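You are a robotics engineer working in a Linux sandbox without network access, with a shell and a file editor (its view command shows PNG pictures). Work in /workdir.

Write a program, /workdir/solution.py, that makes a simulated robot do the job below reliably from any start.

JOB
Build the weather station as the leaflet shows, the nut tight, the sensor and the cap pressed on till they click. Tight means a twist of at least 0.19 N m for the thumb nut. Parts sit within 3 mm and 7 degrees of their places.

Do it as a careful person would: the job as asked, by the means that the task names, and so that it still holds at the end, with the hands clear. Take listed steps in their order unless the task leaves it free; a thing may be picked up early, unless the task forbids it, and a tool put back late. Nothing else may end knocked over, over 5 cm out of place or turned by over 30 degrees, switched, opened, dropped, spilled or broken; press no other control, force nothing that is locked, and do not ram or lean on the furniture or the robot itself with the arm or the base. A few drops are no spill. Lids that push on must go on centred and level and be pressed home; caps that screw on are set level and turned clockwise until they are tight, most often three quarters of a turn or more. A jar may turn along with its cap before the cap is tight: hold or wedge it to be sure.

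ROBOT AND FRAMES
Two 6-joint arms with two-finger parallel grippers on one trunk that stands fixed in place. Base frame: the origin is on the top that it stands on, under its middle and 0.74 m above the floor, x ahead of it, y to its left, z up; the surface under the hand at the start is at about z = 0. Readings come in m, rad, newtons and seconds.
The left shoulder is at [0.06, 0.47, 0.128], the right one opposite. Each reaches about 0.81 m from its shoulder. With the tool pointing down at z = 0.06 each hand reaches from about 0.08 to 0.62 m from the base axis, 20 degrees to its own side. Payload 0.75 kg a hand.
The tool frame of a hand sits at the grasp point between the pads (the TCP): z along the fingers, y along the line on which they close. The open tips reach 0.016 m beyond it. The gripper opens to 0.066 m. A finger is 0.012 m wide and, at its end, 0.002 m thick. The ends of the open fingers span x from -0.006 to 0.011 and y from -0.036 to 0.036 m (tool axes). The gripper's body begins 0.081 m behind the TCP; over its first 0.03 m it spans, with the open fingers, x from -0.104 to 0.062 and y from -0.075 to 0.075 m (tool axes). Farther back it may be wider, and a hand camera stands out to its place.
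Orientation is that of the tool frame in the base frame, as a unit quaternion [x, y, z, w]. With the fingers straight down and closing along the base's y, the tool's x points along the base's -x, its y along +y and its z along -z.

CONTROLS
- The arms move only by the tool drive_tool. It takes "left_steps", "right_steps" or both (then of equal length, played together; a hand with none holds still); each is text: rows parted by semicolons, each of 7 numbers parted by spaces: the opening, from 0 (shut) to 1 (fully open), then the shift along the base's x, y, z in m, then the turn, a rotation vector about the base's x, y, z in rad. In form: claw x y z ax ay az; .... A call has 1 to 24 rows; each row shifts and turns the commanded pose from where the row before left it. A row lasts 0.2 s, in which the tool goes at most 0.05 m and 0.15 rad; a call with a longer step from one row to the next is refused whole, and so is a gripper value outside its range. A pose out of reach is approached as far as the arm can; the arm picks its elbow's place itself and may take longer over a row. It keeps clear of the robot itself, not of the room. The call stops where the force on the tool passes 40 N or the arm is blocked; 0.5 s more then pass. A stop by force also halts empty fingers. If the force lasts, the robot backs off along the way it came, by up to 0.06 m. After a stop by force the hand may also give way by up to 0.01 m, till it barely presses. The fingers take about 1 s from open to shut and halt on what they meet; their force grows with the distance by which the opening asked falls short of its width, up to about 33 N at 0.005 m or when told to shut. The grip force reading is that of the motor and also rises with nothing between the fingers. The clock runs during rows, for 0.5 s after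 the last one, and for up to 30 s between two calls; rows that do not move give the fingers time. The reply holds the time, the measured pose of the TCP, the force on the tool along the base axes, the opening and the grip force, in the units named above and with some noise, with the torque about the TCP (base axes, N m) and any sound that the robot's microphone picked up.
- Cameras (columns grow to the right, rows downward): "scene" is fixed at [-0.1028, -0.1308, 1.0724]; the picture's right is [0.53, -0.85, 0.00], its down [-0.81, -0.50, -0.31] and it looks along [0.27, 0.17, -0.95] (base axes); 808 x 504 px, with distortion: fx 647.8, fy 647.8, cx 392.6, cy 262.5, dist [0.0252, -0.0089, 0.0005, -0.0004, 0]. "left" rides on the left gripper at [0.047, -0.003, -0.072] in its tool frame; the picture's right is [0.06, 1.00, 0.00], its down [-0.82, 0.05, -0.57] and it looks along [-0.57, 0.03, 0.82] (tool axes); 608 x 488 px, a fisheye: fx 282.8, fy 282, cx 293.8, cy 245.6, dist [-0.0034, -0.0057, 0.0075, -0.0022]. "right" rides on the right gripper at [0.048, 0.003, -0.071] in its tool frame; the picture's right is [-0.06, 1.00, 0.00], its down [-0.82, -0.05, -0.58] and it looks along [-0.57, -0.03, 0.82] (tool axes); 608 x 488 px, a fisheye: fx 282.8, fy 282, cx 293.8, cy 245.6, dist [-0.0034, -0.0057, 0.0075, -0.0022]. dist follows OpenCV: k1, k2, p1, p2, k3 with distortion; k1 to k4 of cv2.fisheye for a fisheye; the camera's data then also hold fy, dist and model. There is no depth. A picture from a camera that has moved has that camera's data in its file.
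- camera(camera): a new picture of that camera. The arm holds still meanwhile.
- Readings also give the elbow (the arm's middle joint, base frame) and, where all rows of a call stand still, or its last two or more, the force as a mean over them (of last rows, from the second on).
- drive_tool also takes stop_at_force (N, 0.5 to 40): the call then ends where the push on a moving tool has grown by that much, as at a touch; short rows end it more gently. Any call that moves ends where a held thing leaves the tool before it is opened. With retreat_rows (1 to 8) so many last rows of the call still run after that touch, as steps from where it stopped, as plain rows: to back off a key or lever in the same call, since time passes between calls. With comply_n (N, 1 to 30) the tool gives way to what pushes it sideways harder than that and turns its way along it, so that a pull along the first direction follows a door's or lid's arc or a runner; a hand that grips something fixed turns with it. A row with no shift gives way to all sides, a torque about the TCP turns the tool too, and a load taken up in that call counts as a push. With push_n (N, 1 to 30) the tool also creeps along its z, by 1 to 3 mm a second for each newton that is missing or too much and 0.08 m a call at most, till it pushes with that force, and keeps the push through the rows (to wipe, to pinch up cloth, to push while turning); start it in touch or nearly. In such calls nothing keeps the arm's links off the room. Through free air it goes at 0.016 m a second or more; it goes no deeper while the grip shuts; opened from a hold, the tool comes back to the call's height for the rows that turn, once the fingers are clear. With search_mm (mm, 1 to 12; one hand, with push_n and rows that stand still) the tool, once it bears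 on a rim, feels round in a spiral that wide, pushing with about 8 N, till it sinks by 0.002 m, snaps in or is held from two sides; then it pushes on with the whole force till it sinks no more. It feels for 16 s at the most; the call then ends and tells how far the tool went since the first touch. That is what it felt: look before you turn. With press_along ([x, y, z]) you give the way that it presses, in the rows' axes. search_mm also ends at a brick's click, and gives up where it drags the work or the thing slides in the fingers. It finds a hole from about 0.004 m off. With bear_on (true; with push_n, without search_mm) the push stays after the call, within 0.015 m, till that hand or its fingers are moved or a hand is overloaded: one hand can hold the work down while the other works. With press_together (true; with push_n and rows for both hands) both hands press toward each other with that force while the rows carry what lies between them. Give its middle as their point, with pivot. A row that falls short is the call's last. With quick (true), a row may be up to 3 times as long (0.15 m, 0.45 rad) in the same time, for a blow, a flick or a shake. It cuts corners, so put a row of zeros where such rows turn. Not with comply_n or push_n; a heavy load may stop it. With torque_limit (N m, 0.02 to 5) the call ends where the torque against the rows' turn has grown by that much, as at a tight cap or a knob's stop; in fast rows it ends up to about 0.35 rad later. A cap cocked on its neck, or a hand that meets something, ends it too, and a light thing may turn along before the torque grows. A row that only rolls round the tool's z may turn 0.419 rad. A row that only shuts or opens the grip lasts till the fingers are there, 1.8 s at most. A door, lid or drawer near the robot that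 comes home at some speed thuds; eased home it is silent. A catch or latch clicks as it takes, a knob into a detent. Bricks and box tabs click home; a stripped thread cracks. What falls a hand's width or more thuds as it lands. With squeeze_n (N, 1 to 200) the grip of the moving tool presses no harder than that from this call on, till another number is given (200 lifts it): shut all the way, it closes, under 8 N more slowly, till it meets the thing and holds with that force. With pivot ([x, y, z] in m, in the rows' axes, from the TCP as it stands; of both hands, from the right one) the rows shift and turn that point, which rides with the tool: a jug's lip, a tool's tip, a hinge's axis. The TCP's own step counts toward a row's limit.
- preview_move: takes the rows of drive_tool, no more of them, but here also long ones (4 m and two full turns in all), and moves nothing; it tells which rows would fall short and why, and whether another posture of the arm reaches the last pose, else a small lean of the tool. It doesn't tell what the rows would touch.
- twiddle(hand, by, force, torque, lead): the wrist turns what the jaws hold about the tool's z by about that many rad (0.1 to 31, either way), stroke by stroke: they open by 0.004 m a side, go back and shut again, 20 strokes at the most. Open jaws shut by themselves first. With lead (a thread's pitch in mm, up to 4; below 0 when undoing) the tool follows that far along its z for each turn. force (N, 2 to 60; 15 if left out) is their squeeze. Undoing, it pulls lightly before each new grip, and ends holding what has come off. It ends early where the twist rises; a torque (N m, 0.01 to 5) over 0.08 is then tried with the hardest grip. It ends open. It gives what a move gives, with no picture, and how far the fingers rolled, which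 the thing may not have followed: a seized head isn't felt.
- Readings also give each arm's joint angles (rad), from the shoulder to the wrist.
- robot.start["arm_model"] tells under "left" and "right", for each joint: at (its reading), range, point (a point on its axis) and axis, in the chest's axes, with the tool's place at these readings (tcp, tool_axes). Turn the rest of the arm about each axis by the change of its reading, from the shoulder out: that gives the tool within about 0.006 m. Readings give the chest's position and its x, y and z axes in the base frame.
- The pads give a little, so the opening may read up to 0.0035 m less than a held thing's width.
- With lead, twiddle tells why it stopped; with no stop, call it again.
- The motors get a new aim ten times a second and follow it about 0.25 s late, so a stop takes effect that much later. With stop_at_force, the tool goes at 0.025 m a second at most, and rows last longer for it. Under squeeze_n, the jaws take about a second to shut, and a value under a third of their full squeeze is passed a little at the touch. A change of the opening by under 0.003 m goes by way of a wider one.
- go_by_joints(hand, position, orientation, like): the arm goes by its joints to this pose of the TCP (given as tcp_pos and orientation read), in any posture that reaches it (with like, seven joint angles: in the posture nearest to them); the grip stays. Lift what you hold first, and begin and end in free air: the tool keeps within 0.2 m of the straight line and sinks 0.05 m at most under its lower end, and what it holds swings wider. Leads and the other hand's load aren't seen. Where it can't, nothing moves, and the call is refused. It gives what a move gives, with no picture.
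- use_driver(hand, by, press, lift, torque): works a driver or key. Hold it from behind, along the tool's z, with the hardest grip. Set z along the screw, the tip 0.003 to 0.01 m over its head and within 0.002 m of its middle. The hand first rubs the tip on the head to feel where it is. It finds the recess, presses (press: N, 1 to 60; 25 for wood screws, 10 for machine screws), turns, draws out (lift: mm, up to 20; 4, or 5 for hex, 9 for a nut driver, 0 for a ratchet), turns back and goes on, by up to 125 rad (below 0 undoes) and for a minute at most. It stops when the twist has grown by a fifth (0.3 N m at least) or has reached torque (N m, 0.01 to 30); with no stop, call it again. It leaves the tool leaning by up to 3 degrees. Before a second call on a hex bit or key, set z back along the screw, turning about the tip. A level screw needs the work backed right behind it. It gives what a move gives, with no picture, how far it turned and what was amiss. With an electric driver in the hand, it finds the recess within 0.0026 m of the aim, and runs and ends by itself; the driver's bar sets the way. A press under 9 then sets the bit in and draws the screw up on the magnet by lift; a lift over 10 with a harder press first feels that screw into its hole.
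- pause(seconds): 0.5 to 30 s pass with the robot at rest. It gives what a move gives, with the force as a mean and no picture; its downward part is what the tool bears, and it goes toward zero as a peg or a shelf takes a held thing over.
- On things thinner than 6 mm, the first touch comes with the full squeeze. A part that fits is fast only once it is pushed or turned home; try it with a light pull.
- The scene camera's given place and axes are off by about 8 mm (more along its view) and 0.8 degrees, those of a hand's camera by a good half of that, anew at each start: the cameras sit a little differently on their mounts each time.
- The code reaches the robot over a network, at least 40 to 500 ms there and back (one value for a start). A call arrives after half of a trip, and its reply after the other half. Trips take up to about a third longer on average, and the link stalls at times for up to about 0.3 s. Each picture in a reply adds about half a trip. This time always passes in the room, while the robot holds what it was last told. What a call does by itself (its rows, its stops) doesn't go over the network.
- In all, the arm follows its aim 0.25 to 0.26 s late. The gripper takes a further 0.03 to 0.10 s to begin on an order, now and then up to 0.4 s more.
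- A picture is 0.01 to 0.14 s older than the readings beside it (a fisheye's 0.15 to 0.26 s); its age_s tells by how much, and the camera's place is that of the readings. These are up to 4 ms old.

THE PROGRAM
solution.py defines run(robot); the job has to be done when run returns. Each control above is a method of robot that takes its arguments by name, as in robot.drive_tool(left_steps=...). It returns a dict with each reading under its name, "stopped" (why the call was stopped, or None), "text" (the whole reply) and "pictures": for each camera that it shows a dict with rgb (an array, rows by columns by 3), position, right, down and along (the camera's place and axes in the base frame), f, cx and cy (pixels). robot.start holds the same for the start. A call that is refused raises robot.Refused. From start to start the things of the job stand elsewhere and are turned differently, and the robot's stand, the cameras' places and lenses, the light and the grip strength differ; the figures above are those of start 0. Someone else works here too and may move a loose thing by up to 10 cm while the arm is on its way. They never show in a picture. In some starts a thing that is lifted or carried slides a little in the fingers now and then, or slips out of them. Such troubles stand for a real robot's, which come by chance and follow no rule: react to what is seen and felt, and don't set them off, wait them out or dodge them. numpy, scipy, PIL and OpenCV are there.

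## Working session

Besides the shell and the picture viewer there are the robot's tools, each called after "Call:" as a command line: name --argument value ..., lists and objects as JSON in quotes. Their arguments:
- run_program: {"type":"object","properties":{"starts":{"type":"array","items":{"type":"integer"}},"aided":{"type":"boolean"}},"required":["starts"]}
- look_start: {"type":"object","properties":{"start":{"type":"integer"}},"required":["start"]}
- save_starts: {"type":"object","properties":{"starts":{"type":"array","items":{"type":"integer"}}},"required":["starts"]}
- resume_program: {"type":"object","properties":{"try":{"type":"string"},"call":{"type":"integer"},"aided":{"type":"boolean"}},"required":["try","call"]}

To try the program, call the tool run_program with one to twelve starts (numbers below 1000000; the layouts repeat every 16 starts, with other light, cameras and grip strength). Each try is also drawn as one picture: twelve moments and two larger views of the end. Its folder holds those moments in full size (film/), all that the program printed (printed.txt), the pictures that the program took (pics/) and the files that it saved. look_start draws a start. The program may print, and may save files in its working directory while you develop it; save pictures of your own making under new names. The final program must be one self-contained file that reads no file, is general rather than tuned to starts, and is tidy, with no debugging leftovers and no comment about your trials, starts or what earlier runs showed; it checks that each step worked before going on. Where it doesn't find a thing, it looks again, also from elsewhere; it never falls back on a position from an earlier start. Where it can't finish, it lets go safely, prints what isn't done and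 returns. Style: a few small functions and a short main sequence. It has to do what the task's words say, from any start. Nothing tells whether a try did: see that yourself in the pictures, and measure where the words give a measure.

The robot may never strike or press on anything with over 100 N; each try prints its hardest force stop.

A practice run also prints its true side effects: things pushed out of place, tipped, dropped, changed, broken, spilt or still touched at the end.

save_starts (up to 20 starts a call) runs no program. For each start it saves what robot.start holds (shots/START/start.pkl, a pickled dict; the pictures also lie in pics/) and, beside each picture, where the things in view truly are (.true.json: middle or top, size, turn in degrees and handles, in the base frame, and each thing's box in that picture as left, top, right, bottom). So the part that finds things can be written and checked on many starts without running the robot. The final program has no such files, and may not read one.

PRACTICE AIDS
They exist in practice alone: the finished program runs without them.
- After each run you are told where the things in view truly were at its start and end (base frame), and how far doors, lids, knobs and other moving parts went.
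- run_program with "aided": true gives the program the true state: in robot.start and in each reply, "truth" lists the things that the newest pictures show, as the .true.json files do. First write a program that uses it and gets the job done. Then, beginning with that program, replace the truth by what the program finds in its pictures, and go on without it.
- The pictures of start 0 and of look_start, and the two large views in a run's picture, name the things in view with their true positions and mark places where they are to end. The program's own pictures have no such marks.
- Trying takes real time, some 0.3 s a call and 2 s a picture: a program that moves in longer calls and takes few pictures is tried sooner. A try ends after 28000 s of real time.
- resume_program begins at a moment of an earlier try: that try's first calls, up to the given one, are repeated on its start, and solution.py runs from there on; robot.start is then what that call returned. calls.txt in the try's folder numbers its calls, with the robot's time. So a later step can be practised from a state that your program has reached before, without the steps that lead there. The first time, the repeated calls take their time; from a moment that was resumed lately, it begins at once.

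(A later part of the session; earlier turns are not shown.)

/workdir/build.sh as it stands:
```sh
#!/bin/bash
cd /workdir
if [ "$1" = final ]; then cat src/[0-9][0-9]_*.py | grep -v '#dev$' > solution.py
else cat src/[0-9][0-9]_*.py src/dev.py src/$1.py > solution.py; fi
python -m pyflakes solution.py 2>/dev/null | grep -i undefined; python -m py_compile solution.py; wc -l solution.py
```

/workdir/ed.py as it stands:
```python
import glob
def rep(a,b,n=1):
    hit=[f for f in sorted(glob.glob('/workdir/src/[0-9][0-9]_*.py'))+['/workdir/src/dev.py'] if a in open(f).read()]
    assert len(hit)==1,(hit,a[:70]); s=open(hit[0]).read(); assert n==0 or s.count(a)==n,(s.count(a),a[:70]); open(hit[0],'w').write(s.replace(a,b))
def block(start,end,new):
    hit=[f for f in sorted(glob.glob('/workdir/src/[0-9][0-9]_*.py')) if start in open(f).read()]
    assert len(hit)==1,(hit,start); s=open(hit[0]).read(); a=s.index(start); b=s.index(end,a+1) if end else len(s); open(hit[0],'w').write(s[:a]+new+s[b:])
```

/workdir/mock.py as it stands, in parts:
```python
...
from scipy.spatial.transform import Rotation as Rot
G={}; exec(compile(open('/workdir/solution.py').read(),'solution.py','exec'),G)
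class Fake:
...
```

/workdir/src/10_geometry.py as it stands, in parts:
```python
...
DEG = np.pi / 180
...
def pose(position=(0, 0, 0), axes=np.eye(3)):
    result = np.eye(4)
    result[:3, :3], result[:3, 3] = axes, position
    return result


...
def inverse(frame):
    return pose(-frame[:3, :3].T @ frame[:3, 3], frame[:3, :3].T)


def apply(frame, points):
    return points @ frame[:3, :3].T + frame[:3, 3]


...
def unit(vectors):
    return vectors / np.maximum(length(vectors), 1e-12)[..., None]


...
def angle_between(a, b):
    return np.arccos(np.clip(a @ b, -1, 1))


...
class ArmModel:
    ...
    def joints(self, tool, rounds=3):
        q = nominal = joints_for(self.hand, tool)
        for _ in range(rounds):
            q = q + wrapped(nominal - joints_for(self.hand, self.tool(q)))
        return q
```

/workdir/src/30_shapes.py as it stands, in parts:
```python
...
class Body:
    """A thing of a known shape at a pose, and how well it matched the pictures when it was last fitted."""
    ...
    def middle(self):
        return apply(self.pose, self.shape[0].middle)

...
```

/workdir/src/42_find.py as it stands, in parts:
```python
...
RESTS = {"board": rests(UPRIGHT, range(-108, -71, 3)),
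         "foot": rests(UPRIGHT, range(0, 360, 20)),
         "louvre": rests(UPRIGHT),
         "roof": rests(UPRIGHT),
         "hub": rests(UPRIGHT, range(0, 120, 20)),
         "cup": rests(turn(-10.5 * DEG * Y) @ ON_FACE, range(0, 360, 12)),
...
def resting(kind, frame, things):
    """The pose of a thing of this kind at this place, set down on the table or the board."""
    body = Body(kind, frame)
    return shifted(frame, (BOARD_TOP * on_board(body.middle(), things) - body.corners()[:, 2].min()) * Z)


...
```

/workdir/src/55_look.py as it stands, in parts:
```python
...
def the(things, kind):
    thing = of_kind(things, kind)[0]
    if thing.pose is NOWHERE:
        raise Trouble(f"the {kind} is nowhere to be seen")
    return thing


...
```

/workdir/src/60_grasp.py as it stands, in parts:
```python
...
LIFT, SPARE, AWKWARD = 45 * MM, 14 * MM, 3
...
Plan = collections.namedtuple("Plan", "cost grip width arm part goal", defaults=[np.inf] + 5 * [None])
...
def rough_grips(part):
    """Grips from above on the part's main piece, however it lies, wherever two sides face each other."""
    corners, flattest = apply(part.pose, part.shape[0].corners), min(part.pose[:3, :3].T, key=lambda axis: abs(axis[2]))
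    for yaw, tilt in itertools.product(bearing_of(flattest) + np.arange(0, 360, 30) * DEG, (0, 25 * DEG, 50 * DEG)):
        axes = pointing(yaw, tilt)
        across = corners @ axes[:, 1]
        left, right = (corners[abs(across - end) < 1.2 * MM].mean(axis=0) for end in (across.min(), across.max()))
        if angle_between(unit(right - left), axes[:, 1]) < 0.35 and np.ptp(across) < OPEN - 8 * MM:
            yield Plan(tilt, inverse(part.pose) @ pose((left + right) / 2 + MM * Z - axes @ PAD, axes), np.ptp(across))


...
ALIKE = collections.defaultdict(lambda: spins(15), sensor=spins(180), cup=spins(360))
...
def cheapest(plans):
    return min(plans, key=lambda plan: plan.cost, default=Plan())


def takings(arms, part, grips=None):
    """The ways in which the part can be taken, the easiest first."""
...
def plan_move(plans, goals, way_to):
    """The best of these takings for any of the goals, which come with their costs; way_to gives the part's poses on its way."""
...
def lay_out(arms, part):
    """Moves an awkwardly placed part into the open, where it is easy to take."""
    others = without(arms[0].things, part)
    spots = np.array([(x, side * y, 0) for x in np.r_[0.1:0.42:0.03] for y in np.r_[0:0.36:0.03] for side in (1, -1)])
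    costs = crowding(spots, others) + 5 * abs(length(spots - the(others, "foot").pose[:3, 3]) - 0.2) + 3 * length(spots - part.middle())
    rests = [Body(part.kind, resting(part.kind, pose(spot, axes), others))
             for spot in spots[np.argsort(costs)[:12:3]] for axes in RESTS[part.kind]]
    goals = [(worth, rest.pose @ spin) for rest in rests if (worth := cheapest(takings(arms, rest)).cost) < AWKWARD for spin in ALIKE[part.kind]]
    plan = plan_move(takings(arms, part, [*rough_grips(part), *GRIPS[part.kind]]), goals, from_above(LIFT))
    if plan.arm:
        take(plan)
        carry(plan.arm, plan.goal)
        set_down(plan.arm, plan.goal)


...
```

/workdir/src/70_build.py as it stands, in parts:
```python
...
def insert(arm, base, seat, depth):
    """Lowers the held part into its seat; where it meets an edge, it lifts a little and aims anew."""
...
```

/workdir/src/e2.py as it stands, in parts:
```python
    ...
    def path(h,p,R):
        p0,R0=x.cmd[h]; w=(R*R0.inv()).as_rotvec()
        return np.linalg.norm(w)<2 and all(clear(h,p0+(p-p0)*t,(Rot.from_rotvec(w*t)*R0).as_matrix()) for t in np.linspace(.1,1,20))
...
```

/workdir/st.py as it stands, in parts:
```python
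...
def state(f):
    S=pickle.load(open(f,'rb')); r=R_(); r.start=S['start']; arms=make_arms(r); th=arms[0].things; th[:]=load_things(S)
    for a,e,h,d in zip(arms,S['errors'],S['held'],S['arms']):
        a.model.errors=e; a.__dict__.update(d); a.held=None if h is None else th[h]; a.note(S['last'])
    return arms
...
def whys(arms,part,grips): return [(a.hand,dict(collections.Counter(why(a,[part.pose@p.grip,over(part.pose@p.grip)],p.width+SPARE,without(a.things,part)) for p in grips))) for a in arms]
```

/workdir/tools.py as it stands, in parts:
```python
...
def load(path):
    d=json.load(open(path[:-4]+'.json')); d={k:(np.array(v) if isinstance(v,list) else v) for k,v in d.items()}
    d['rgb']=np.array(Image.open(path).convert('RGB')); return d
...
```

```bash
cd /workdir && export OMP_NUM_THREADS=1; python - <<'E'
import sys; sys.path.insert(0,'/workdir')
from ed import *
rep("np.arange(0, 360, 30) * DEG, (0, 25 * DEG, 50 * DEG)):","np.arange(0, 360, 15) * DEG, np.r_[-30:60:15] * DEG):")
rep("if angle_between(unit(right - left), axes[:, 1]) < 0.35 and","if angle_between(unit((right - left) * (X + Y)), axes[:, 1]) < 0.2 and")
rep("yield Plan(tilt, ","yield Plan(tilt ** 2, ")
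block("    rests = [Body(part.kind, resting(","    plan = plan_move(takings(arms, part, [","""    goals, now = [], part.pose
    for spot, axes in itertools.product(spots[np.argsort(costs)[:20:5]], RESTS[part.kind]):
        part.pose = resting(part.kind, pose(spot, axes), others)
        if (worth := cheapest(takings(arms, part)).cost) < AWKWARD:
            goals += [(worth, part.pose @ spin) for spin in ALIKE[part.kind]]
    part.pose = now
""")
E
./build.sh f; python mock.py 18 28 | uniq | cut -c1-300 & python mock.py 24 25 | uniq | cut -c1-300; wait
```

```text
1778 solution.py
-- 24 foo r 3.5, sen r 2.6, lou l 0.3, lou l 0.0, lou l 0.0, lou l 0.0, roo l 0.2, nut r 0.0, bea r 0.0, hub r 0.0, cap r 2.6, cap r 0.0, cup r 1.2, cup l 1.2, cup r 0.2, rot l 1.5, cup r 1.2, left 0 t=0 cpu=29
calls 545 rows 3371 cpu 28
-- 25 sen r 5.8, foo r 3.5, sen r 1.4, lou r 0.3, lou l 0.0, lou l 0.2, lou l 7.4, lou l 0.0, roo l 0.2, nut r 0.0, bea r 0.0, hub r 0.0, cap r 0.0, cup r 2.0, cup l 2.6, cup r 4.7, left 0 t=0 cpu=50
calls 526 rows 3194 cpu 22
-- 18 foo l 2.2, sen r 1.0, lou l 0.3, lou r 0.0, lou l 0.0, lou l 0.4, roo r 0.6, nut r 0.0, bea r 0.3, hub r 0.0, cap r 0.3, cup r 2.2, rot l 2.1, cup r 1.9, cup r 4.4, cup l 1.2, left 0 t=0 cpu=23
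calls 524 rows 3133 cpu 22
-- 28 foo l 3.2, sen r 0.9, lou l 0.3, lou l 0.0, lou r 0.0, lou l 0.0, roo l 0.0, nut r 0.1, bea l 0.0, hub r 0.2, cap l 0.0, cup r 1.2, cup r 0.5, rot l 1.5, cup r 1.2, Trouble: no hand can bring the cup to its place
Trouble: no hand can bring the cup to its place
left 1 t=0 cpu=70
calls 838 rows 5644 cpu 48
```

```bash
cd /workdir && export OMP_NUM_THREADS=1; cat > /tmp/a.py <<'E'
import sys; sys.path.insert(0,'/workdir')
from st import *
f=sorted(glob.glob(f'/tmp/sm/28/state_t[0-9]*.pkl'),key=os.path.getmtime)[-1]; arms=state(f); th=arms[0].things
p=the(th,'cup'); print(p.pose[:3,3]*1e3,p.middle()*1e3,whys(arms,p,list(rough_grips(p)))); L=the(th,'leaflet'); print(L.pose,apply(inverse(L.pose),p.middle())*1e3)
T=takings(arms,p,list(rough_grips(p))); print([(round(t.cost,1),round(t.width*1e3),arms[1].model.joints(p.pose@t.grip)) for t in T])
E
python /tmp/a.py | sed 's/np.float64//g'; grep -h "plan cup\|handy" /tmp/sm/28/dev.txt; python - <<'E'
import json
for t in json.load(open(__import__('glob').glob('/workdir/shots/12/pics/*scene.true.json')[0])) if __import__('os').path.exists('/workdir/shots/12') else []:
    print(str(t)[:200]) if isinstance(t,str) or 'cup' in t['name'] or 'leaf' in t['name'] else 0
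E
ls shots | tr '\n' ' '
```

```text
[ 520.55 -100.7     7.27] [538.65 -60.8    7.5 ] [('left', {'range': 139, 'leaflet:palm': 4, 'slack1': 1}), ('right', {'range': 106, 'leaflet:palm': 25, 'ok': 10, 'slack2': 2, 'slack5': 1})]
[[-0.04  1.    0.    0.44]
 [-1.   -0.04  0.    0.2 ]
 [ 0.    0.    1.    0.  ]
 [ 0.    0.    0.    1.  ]] [251.88 105.     7.5 ]
[((0.3), 32, array([0.6 , 0.76, 1.15, 0.42, 0.8 , 2.42])), ((0.3), 32, array([0.56, 0.83, 1.02, 0.52, 0.97, 2.12])), ((0.6), 32, array([ 0.5 ,  0.78,  1.23,  0.93,  0.79, -1.41])), ((0.7), 32, array([ 0.56,  0.7 ,  1.39,  0.92,  0.53, -1.21])), ((0.8), 32, array([0.53, 0.95, 0.8 , 0.56, 1.2 , 1.89])), ((0.9), 32, array([ 0.47,  0.91,  0.98,  0.89,  1.08, -1.52])), ((1.3), 32, array([0.65, 0.72, 1.22, 0.23, 0.68, 2.82])), ((1.4), 32, array([0.64, 0.95, 0.72, 0.18, 1.24, 2.64])), ((2.4), 32, array([ 0.63,  0.65,  1.47,  0.67,  0.3 , -0.75])), ((3.7), 32, array([ 0.71,  0.64,  1.49, -0.23,  0.23,  0.36]))]
3 handy foot 4.06 3.83 2.26 [230.  80.   0.] 3.13 3.15
22 SAVE handy0 t=0 cpu=24
397 plan cup right 1.17 90.00 [0.59 0.62 1.34 0.11 1.22 1.35] [1.02 0.43 1.87 2.12 1.08 2.31]
430 plan cup right 0.48 98.52 [ 0.8  -0.01  2.44  0.01  1.23 -0.05] [ 0.72  0.33  1.91 -0.58  0.74 -1.41]
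444 handy rotor 0.00 inf 0.00 [223.85  95.09 141.77] 1.49 1.49
461 SAVE handy11 t=0 cpu=42
461 plan cup right 1.18 90.00 [0.55 0.4  1.73 0.05 1.   0.57] [0.9  0.69 1.37 1.64 1.54 2.66]
time_s
things
0 1 10 11 12 13 14 15 2 3 4 5 6 7 8 9 
```

```bash
cd /workdir && ls && wc -l src/*
```

```text
__pycache__
a1.py
a2.py
a3.py
a4.py
a5.py
a6.py
a7.py
a8.py
b1.py
b2.py
b3.py
b4.py
b5.py
b6.py
build.sh
c1.py
c2.py
c3.py
dims.py
ed.py
fitk.py
fs.py
last.sh
lay.py
load.txt
mall.sh
mock.py
o1
o2
off.py
p.py
pics
runs
sfm.py
shots
smoke.py
solution.py
src
src_bak1
st.py
start0
t1.py
t2.py
t3.py
t4.py
t5.py
tools.py
v
   153 src/10_geometry.py
   166 src/20_views.py
   136 src/30_shapes.py
   136 src/40_fit.py
   168 src/42_find.py
    74 src/45_space.py
   215 src/50_arm.py
   130 src/55_look.py
   192 src/60_grasp.py
   243 src/70_build.py
    90 src/80_steps.py
     9 src/90_main.py
    52 src/dev.py
    46 src/e1.py
    34 src/e10.py
    11 src/e11.py
    36 src/e2.py
    15 src/e3.py
    22 src/e4.py
    39 src/e5.py
    14 src/e6.py
     9 src/e7.py
    13 src/e8.py
    17 src/e9.py
    14 src/f.py
    23 src/kin.py
    35 src/x_base.py
  2092 total
```

```bash
cd /workdir && cat src/10_geometry.py src/20_views.py src/30_shapes.py
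```

```text
"""Builds the weather station of the leaflet with two soft arms and their hand cameras.

The arms first calibrate themselves from their own pictures. Every part is then found by fitting
its outline to pictures, and is picked, measured in the hand, steered to its place and checked.
Poses are 4 x 4 matrices in the base frame. Lengths are in m, those of the shapes in mm.
"""
import collections
import functools
import itertools

import cv2
import numpy as np
from scipy.spatial import ConvexHull
from scipy.spatial.distance import cdist
from scipy.spatial.transform import Rotation

MM = 0.001
DEG = np.pi / 180
X, Y, Z = np.eye(3)
DICE = np.random.default_rng(0)


class Trouble(Exception):
    """A step did not work as planned."""


# ---------------------------------------------------------------- poses

def pose(position=(0, 0, 0), axes=np.eye(3)):
    result = np.eye(4)
    result[:3, :3], result[:3, 3] = axes, position
    return result


def turn(vector):
    return cv2.Rodrigues(np.asarray(vector, float))[0]


def turned(vector):
    return pose(axes=turn(vector))


def inverse(frame):
    return pose(-frame[:3, :3].T @ frame[:3, 3], frame[:3, :3].T)


def apply(frame, points):
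    return points @ frame[:3, :3].T + frame[:3, 3]


def shifted(frame, shift):
    return pose(frame[:3, 3] + shift, frame[:3, :3])


def stepped(frame, step):
    """The frame shifted by step[:3] and turned about its own origin by step[3:]."""
    return pose(frame[:3, 3] + step[:3], turn(step[3:]) @ frame[:3, :3])


def step_between(start, end):
    rotation = Rotation.from_matrix(end[:3, :3] @ start[:3, :3].T)
    return np.concatenate([end[:3, 3] - start[:3, 3], rotation.as_rotvec()])


def length(vectors):
    return np.sqrt(np.sum(np.square(vectors), axis=-1))


def unit(vectors):
    return vectors / np.maximum(length(vectors), 1e-12)[..., None]


def heading(angle):
    return np.array([np.cos(angle), np.sin(angle), 0])


def bearing_of(vector):
    return np.arctan2(vector[1], vector[0])


def wrapped(angle, period=2 * np.pi):
    return (angle + period / 2) % period - period / 2


def angle_between(a, b):
    return np.arccos(np.clip(a @ b, -1, 1))


# ---------------------------------------------------------------- arm kinematics

SIDE = {"left": 1, "right": -1}
UPPER_ARM, FOREARM, HAND = np.array([0.05955, 0, 0.3]), 0.3, 0.19974
JOINT_RANGE = np.array([[-3.0, -1.7, 0.42, -2.9, 0.22, -3.0], [3.0, 1.15, 3.0, 2.9, 2.12, 3.0]])
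CAMERA_MOUNT = {"left": pose([0.0474, -0.0029, -0.071], turn([-0.49064, -0.46182, 1.45901])),
                "right": pose([0.0474, 0.0029, -0.071], turn([-0.46856, -0.49797, 1.57385]))}


def shoulder(hand):
    return np.array([0.06, 0.47 * SIDE[hand], 0.128])


def chain(hand, q):
    """The tool's pose as the motors read it, and a point and the axis of each joint."""
    upper = turn(q[0] * Z) @ turn(q[1] * Y)
    lower = upper @ turn((q[2] - np.pi / 2) * Y) @ turn(q[3] * X)
    tool = lower @ turn((q[4] + np.pi / 2) * Y) @ turn(q[5] * Z)
    root = shoulder(hand)
    elbow = root + upper @ UPPER_ARM
    wrist = elbow + lower[:, 0] * FOREARM
    return (pose(wrist + tool[:, 2] * HAND, tool), np.array([root, root, elbow, wrist, wrist, wrist]),
            np.array([Z, upper[:, 1], upper[:, 1], lower[:, 0], lower[:, 1], tool[:, 2]]))


def joints_for(hand, tool):
    """The joint angles at which the motors read this pose; out of reach, the elbow comes out straight."""
    wrist = tool[:3, 3] - tool[:3, 2] * HAND - shoulder(hand)
    upper, crook = length(UPPER_ARM), np.arctan2(UPPER_ARM[0], UPPER_ARM[2])
    bend = np.arccos(np.clip((wrist @ wrist - upper ** 2 - FOREARM ** 2) / (2 * upper * FOREARM), -1, 1))
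    lean = np.arctan2(length(wrist[:2]), wrist[2]) - np.arctan2(FOREARM * np.sin(bend), upper + FOREARM * np.cos(bend))
    m = (turn(bearing_of(wrist) * Z) @ turn((lean + bend - np.pi / 2) * Y)).T @ tool[:3, :3]
    return np.array([bearing_of(wrist), lean - crook, bend + crook, np.arctan2(m[1, 2], -m[2, 2]),
                     np.arccos(np.clip(m[0, 2], -1, 1)), np.arctan2(m[0, 1], -m[0, 0])])


def weight_torques(tool, points, axes):
    """The torques of the arm's own weight about its joints."""
    middles = [(points[1] + points[2]) / 2, (points[2] + points[3]) / 2, points[3] + tool[:3, :3] @ [-0.015, 0, 0.09]]
    levers = np.array(middles)[:, None] - points
    borne = np.arange(6) < np.array([[2], [3], [6]])
    return 7.8 * np.sum(borne * (axes[:, 1] * levers[..., 0] - axes[:, 0] * levers[..., 1]), axis=0)


class ArmModel:
    """Where a hand and its camera truly are: errors of the stand, joints, camera mount and flex."""
    SPREAD = np.array([8, 8, 8, 10, 10, 1, 15, 15, 15, 60, 40, 40, 5, 5, 5, 7, 7, 7, 0.01, 1, 2, 5, 5, 5]) * 1e-3

    def __init__(self, hand):
        self.hand, self.errors = hand, np.zeros(24)

    def tool(self, q):
        e = self.errors
        true_q = q + e[6:12] + e[18:] * weight_torques(*chain(self.hand, q))
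        stand = pose(shoulder(self.hand))
        return stepped(stand, e[:6]) @ inverse(stand) @ chain(self.hand, true_q)[0]

    def mount(self):
        return stepped(CAMERA_MOUNT[self.hand], self.errors[12:18])

    def joints(self, tool, rounds=3):
        q = nominal = joints_for(self.hand, tool)
        for _ in range(rounds):
            q = q + wrapped(nominal - joints_for(self.hand, self.tool(q)))
        return q


# ---------------------------------------------------------------- pictures

class View:
    """A hand camera's picture, with the joint angles and the finger gap at which it was taken."""

    def __init__(self, picture, model, q, gap):
        self.lens, self.model, self.q, self.gap = picture, model, q, gap
        self.rgb, self.focal = picture["rgb"], picture["f"]
        self.locate()

    def locate(self):
        self.tool = self.model.tool(self.q)
        self.camera = self.tool @ self.model.mount()
        self.hands = [fingers(self.tool, self.gap)]

    def stretch(self, angle):
        k, square = self.lens["dist"], angle * angle
        return 1 + square * (k[0] + square * (k[1] + square * (k[2] + square * k[3])))

    def pixels(self, points):
        x, y, z = np.moveaxis(apply(inverse(self.camera), points), -1, 0)
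        radius = np.maximum(np.hypot(x, y), 1e-9)
        angle = np.minimum(np.arctan2(radius, z), 1.5)
        scale = angle * self.stretch(angle) / radius
        return np.stack([self.lens["cx"] + self.focal * scale * x, self.lens["cy"] + self.lens["fy"] * scale * y], -1)

    def rays(self, pixels):
        """Unit rays in the camera's axes."""
        flat = (pixels - [self.lens["cx"], self.lens["cy"]]) / [self.focal, self.lens["fy"]]
        angle = length(flat)
        for _ in range(4):
            angle = length(flat) / self.stretch(angle)
        return np.column_stack([unit(flat) * np.sin(angle)[:, None], np.cos(angle)])

    def shows(self, pixels, rim=6):
        size = np.array(self.rgb.shape[1::-1])
        inside = np.all((pixels > rim) & (pixels < size - 1 - rim), axis=-1)
        return inside & (length(pixels - [self.lens["cx"], self.lens["cy"]]) < 1.07 * self.focal - rim)

    def open_area(self, bodies, rim):
        """The part of the picture that neither the lens's rim, the fingers nor these bodies cover."""
        area = cv2.circle(np.zeros(self.rgb.shape[:2], np.uint8), (round(self.lens["cx"]), round(self.lens["cy"])),
                          round(1.07 * self.focal), 1, -1)
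        for body in self.hands + bodies:
            for solid in body.shape:
                pixels = self.pixels(apply(body.pose, solid.edges[:, 0]))
                pixels = pixels[length(pixels - [self.lens["cx"], self.lens["cy"]]) < 1.4 * self.focal]
                if len(pixels):
                    cv2.fillConvexPoly(area, cv2.convexHull(pixels.round().astype(np.int32)), 0)
        return cv2.erode(area, np.ones((2 * rim + 1, 2 * rim + 1)))


def sample(image, pixels):
    return cv2.remap(image, pixels.astype(np.float32), None, cv2.INTER_LINEAR, borderMode=cv2.BORDER_CONSTANT)


# ---------------------------------------------------------------- calibration

def features(view):
    finder = cv2.SIFT_create(1200, contrastThreshold=0.02, enable_precise_upscale=True)
    points, marks = finder.detectAndCompute(cv2.cvtColor(view.rgb, cv2.COLOR_RGB2GRAY), view.open_area([], 22))
    return (view.rays(np.array([p.pt for p in points])), np.array([p.size for p in points]),
            np.sqrt(marks / marks.sum(axis=1, keepdims=True)))


def match_views(views):
    """For features seen twice: the numbers of both views, both rays, and how unsharp they are."""
    found = [features(view) for view in views]
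    matches = []
    for i, j in itertools.combinations(range(len(views)), 2):
        likeness = found[i][2] @ found[j][2].T
        a, b = np.arange(len(likeness)), likeness.argmax(axis=1)
        best, mutual = likeness[a, b], likeness.argmax(axis=0)[b] == a
        likeness[a, b] = 0
        keep = mutual & (1 - best < 0.6 * (1 - likeness.max(axis=1)))
        u, v, size = found[i][0][a[keep]], found[j][0][b[keep]], found[i][1][a[keep]] + found[j][1][b[keep]]
        if len(u) >= 15:
            agree = cv2.findEssentialMat(u[:, :2] / u[:, 2:], v[:, :2] / v[:, 2:], np.eye(3), cv2.RANSAC, 0.99, 0.006, 100)[1]
            if agree is not None and agree.sum() >= 12:
                matches += [(i, j, u[k], v[k], np.hypot(1, size[k] / 12)) for k in np.flatnonzero(agree)]
    return [np.array(column) for column in zip(*matches)]


def match_rays(views, matches):
    """For each match, in the base frame: the way between both cameras, both rays and the first camera's place."""
    i, j, u, v, _ = matches
    cameras = np.array([view.camera for view in views])
    a, b = np.einsum("nij,nj->ni", cameras[i, :3, :3], u), np.einsum("nij,nj->ni", cameras[j, :3, :3], v)
    return cameras[j, :3, 3] - cameras[i, :3, 3], a, b, cameras[i, :3, 3]


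def match_misses(views, matches):
    """The angles by which matched rays miss each other, and their slopes for a step of either camera."""
    (base, a, b, _), blur = match_rays(views, matches), matches[4]
    across_a, across_b, normal = np.cross(base, a), np.cross(b, base), np.cross(a, b)
    scale = np.sqrt(length(across_a) ** 2 + length(across_b) ** 2 + 1e-6)[:, None]
    miss = np.sum(base * normal, axis=1, keepdims=True) / scale
    by_shift = normal - miss * (np.cross(a, across_a) - np.cross(b, across_b)) / scale
    weight = 1 / (scale * blur[:, None])
    return (miss[:, 0] / blur, np.hstack([-by_shift, np.cross(a, across_b)]) * weight,
            np.hstack([by_shift, np.cross(b, across_a)]) * weight)


def camera_slopes(view, models):
    """How the view's camera moves with each error of the arm models."""
    slopes = np.zeros((6, len(models), 24))
    for k in range(24):
        view.model.errors[k] += 1e-5
        moved = view.model.tool(view.q) @ view.model.mount()
        view.model.errors[k] -= 1e-5
        slopes[:, models.index(view.model), k] = step_between(view.camera, moved) / 1e-5
    return slopes.reshape(6, -1)


def calibrate(models, views, matches):
    """Sets the arm models so that the rays of matched features meet."""
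    stiffness = np.tile(ArmModel.SPREAD, len(models)) ** -2
    for scale in np.r_[np.geomspace(0.05, 0.002, 12), [0.002] * 4]:
        miss, by_first, by_second = match_misses(views, matches)
        slopes = np.zeros((len(miss), len(stiffness)))
        for k, view in enumerate(views):
            own = camera_slopes(view, models)
            slopes[matches[0] == k] += by_first[matches[0] == k] @ own
            slopes[matches[1] == k] += by_second[matches[1] == k] @ own
        weighted = slopes.T * (0.1 / scale ** 2 / (1 + (miss / scale) ** 2) ** 2)
        errors = np.concatenate([model.errors for model in models])
        errors -= np.linalg.solve(weighted @ slopes + np.diag(stiffness), weighted @ miss + stiffness * errors)
        for model, part in zip(models, errors.reshape(-1, 24)):
            model.errors = part
        for view in views:
            view.locate()
    return np.median(abs(miss))


def landmarks(views, matches):
    """The points at which matched rays meet."""
    base, a, b, eyes = match_rays(views, matches)
    normal = np.cross(a, b)
    depth = np.sum(np.cross(base, b) * unit(normal), axis=1) / np.maximum(length(normal), 0.01)
    sure = (length(normal) > 0.12) & (abs(np.sum(base * unit(normal), axis=1)) < MM) & (depth > 0) & (depth < 0.7)
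    return (eyes + a * depth[:, None])[sure]


def plane_through(points, widths, slopes):
    """The plane z = slopes . (x, y, 1) that most points lie on, narrowed down from a first guess."""
    terms = np.column_stack([points[:, :2], np.ones(len(points))])
    crowd = np.sum(cdist(points, points[::len(points) // 500 + 1]) < 0.02, axis=1) + 1
    for width in widths:
        miss = points[:, 2] - terms @ slopes
        weighted = terms.T / (1 + (miss / width) ** 2) ** 2 / np.sqrt(crowd)
        slopes = slopes + np.linalg.solve(weighted @ terms + 0.01 * np.eye(3), weighted @ miss)
    return slopes, abs(points[:, 2] - terms @ slopes) < 2 * widths[-1]


def level(models, views, points):
    """Sets both stands so that the table, the lowest layer of points near z = 0, lies at z = 0."""
    points = points[abs(points[:, 2] + 2 * MM) < 9 * MM]
    slopes, _ = plane_through(points, np.geomspace(3, 0.6, 12) * MM, np.quantile(points[:, 2], 0.25) * Z)
    table = pose(slopes[2] * Z, turn([slopes[1], -slopes[0], 0]))
    for model in models:
        stand = pose(shoulder(model.hand))
        model.errors[:6] = step_between(stand, inverse(table) @ stepped(stand, model.errors[:6]))
    for view in views:
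        view.locate()


# ---------------------------------------------------------------- shapes

class Solid:
    """A convex piece of one colour, with points along its edges. Only traced pieces are fitted."""

    def __init__(self, colour, corners, traced=True):
        self.colour, self.traced, self.corners = colour, traced, np.array(corners, float) * MM
        self.middle = self.corners.mean(axis=0)
        self.radius = length(self.corners - self.middle).max()
        hull = ConvexHull(self.corners)
        self.planes, self.bulky = np.unique(hull.equations.round(7), axis=0), hull.volume > 0.1 * MM * hull.area
        rows = []
        for face, k in itertools.product(range(len(hull.simplices)), range(3)):
            other = hull.neighbors[face, k]
            normals = hull.equations[[face, other], :3]
            if face < other and normals[0] @ normals[1] < 0.99999:
                a, b = self.corners[np.delete(hull.simplices[face], k)]
                count = max(1, round(length(b - a) / max(1.2 * MM, self.radius / 25)))
                rows += [(a + (b - a) * (i + 0.5) / count, (b - a) / count, *normals) for i in range(count)]
        self.edges = np.array(rows)

    def distance(self, points):
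        return np.max(points @ self.planes[:, :3].T + self.planes[:, 3], axis=1)

    def outline(self, eye):
        """Points of the outline seen from eye, their outward normals and the edge each stands for."""
        facing = np.einsum("nij,nj->ni", self.edges[:, 2:], eye - self.edges[:, 0])
        points, along, first, second = np.moveaxis(self.edges[facing.prod(axis=1) < 0], 1, 0)
        outward = unit(np.cross(along, points - eye))
        return points, outward * np.sign(np.sum(outward * (points - self.middle), axis=1))[:, None], along

    def entered(self, eye, points):
        """The share of the way from eye to each point at which the ray enters, or infinity."""
        ways, share = points - eye, np.full(len(points), np.inf)
        near = length(np.cross(unit(ways), self.middle - eye)) < self.radius
        if near.any():
            rate = ways[near] @ self.planes[:, :3].T
            cut = -(self.planes[:, :3] @ eye + self.planes[:, 3]) / (rate + 1e-15)
            enter, leave = np.where(rate < 0, cut, 0).max(axis=1), np.where(rate >= 0, cut, np.inf).min(axis=1)
            share[near] = np.where(enter < leave, enter, np.inf)
        return share


class Body:
    """A thing of a known shape at a pose, and how well it matched the pictures when it was last fitted."""

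    def __init__(self, kind, frame, shape=None):
        self.kind, self.pose, self.shape = kind, frame, shape or SHAPES[kind]
        self.radius = max(length(solid.corners).max() for solid in self.shape)
        self.match, self.seen = 0.0, 0

    def corners(self):
        return apply(self.pose, np.vstack([solid.corners for solid in self.shape]))

    def middle(self):
        return apply(self.pose, self.shape[0].middle)

    def distance(self, points):
        local = apply(inverse(self.pose), points)
        return np.min([solid.distance(local) for solid in self.shape if solid.bulky], axis=0)

    def balls(self):
        return np.array([[*solid.middle, solid.radius] for solid in self.shape])

    def take_on(self, part, seat):
        """Makes the part, at this pose in the body's own axes, a piece of the body."""
        added = [Solid(solid.colour, apply(seat, solid.corners) / MM, solid.traced) for solid in part.shape]
        self.__init__(self.kind, self.pose, self.shape + added)


def lathe(*rings, sides=48):
    """Corners of a round piece from (radius, height) pairs."""
    return np.array([r * heading(a) + z * Z for r, z in rings for a in np.arange(sides) * 2 * np.pi / sides])


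def box(xs, ys, zs, bevel=0.0):
    corners = np.array(list(itertools.product(xs, ys, zs)), float)
    inward = np.sign(corners.mean(axis=0) - corners) * bevel
    return np.vstack([corners + inward * (1 - axis) for axis in (X, Y, Z)]) if bevel else corners


def spun(corners, vector):
    return corners @ turn(vector).T


def disc(colour, radius, height):
    return Solid(colour, lathe((radius, height), (radius, height + 0.02), sides=16 + int(radius)))


@functools.cache
def finger_shapes(half):
    finger = np.vstack([box((-1.7, 8.5), (0, 2), (15.3,)), box((-26, 23), (6, 28), (-46, -60))]) + [0, half, 0]
    root = box((-26, 23), (half + 6, 78), (-46, -97))
    return [Solid("black", corners * [1, side, 1], False) for corners in (finger, root) for side in (1, -1)]


def fingers(tool, gap):
    return Body("fingers", tool, finger_shapes(round(gap / MM) / 2))


BOWL = spun(lathe(*[(16.2 * np.cos(a), -16.2 * np.sin(a)) for a in np.linspace(0, 1.45, 7)], sides=28), -90 * DEG * X)
BLOCKS = [(-94, 42), (-16, 42), (62, 42)]
LEAFLET_LEAN = 27 * DEG
SHAPES = {
    "foot": [Solid("grey", lathe((48, 2.7), (48, 11), (47, 12), sides=60)), Solid("white", lathe((28, 12), (28, 17.6))),
             Solid("black", box((-7.7, 7.7), (-23.65, -14.15), (17.6, 25))),
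             Solid("metal", lathe((6.4, 17.6), (6.4, 47.5), sides=16)), Solid("metal", lathe((3.9, 47.5), (3.9, 135), sides=16)),
             Solid("metal", lathe((2.9, 135), (2.9, 169), (1, 172), sides=16))],
    "sensor": [Solid("green", box((-7, 7), (-4.4, 4.4), (5.5, 20), 1)), Solid("yellow", box((-4.4, 4.4), (-1.45, 1.45), (0, 5.5)))],
    "louvre": [Solid("white", lathe((28, 0), (28, 8.5), (7, 13))), Solid("white", lathe((6.5, 8), (6.5, 16), sides=16), False),
               disc("hole", 4.2, 16), disc("crease", 28, 8.5)],
    "roof": [Solid("blue", lathe((28, 0), (28, 8.4), (18.8, 16))), disc("hole", 4.2, 16)],
    "nut": [Solid("yellow", lathe((12.7, 4.5), (12.7, 14), sides=32)), Solid("yellow", lathe((8, 0), (8, 4.5), sides=16), False),
            disc("hole", 4.35, 14)],
    "bearing": [Solid("metal", lathe((10.8, 0), (10.8, 7), sides=32)), disc("red", 8.85, 7), disc("metal", 5.5, 7.02)],
    "hub": [Solid("orange", lathe((26, 0), (26, 21))), disc("hole", 3.15, 21),
            *[Solid("hole", spun(box((13.4, 20.6), (-3.6, 3.6), (21, 21.02)), k * 120 * DEG * Z)) for k in range(3)]],
    "cap": [Solid("red", lathe((6.7, 0), (6.7, 21), (1.7, 24), sides=24))],
    "cup": [Solid("black", BOWL + [43.2, 2.2, 0]), Solid("black", box((-6, 6), (-6, 6), (-6.8, 6.7), 0.6)),
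            Solid("black", box((-3.3, 3.3), (-3.3, 3.3), (-21.4, 0), 0.5)), Solid("black", box((0, 29), (-2.5, 2.5), (-2.1, 2.1)))],
    "board": [Solid("wood", box((-120, 120), (-75, 75), (0, 11))), Solid("wood", box((-102, -86), (-43, -33), (11, 19)), False),
              *[Solid("wood", box((x - 9, x + 9), (y - 9, y + 9), (11, 27)), False) for x, y in BLOCKS],
              *[Solid("hole", box((x - 3.7, x + 3.7), (y - 3.7, y + 3.7), (27, 27.02))) for x, y in BLOCKS]],
    "leaflet": [Solid("white", spun(box((-210, 210), (0, 3), (0, 297)), -LEAFLET_LEAN * X)),
                Solid("table", np.vstack([box((-205, 205), (15, 193), (0,)), box((-205, 205), (140, 193), (250,))]), False)],
    "post": [Solid("black", lathe((56, 0), (56, 25), sides=16), False),
             *[Solid("black", lathe((25, z), (25, z + 200), sides=12), False) for z in (0, 200, 400)]],
    "stand": [Solid("black", lathe((110, 0), (110, 12), sides=16), False), Solid("black", box((-200, 0), (-60, 60), (0, 45)), False),
              Solid("black", lathe((72, 0), (72, 70), (55, 150), sides=12), False)],
    "barred": [Solid("table", box((-200, 107), (-74, 74), (-50, 99), 16), False),
               Solid("table", lathe((97, 0), (110, 35), (110, 65), (97, 100), (70, 135), sides=24), False)],
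    "unseen": [Solid("table", box((80, 380), (-60, 180), (0, 172)), False), Solid("table", box((-150, 600), (-550, 550), (0, 35)), False),
               Solid("table", np.vstack([box((330, 700), (-330, 420), (0,)), box((465, 700), (-330, 420), (265,))]), False)],
}
```

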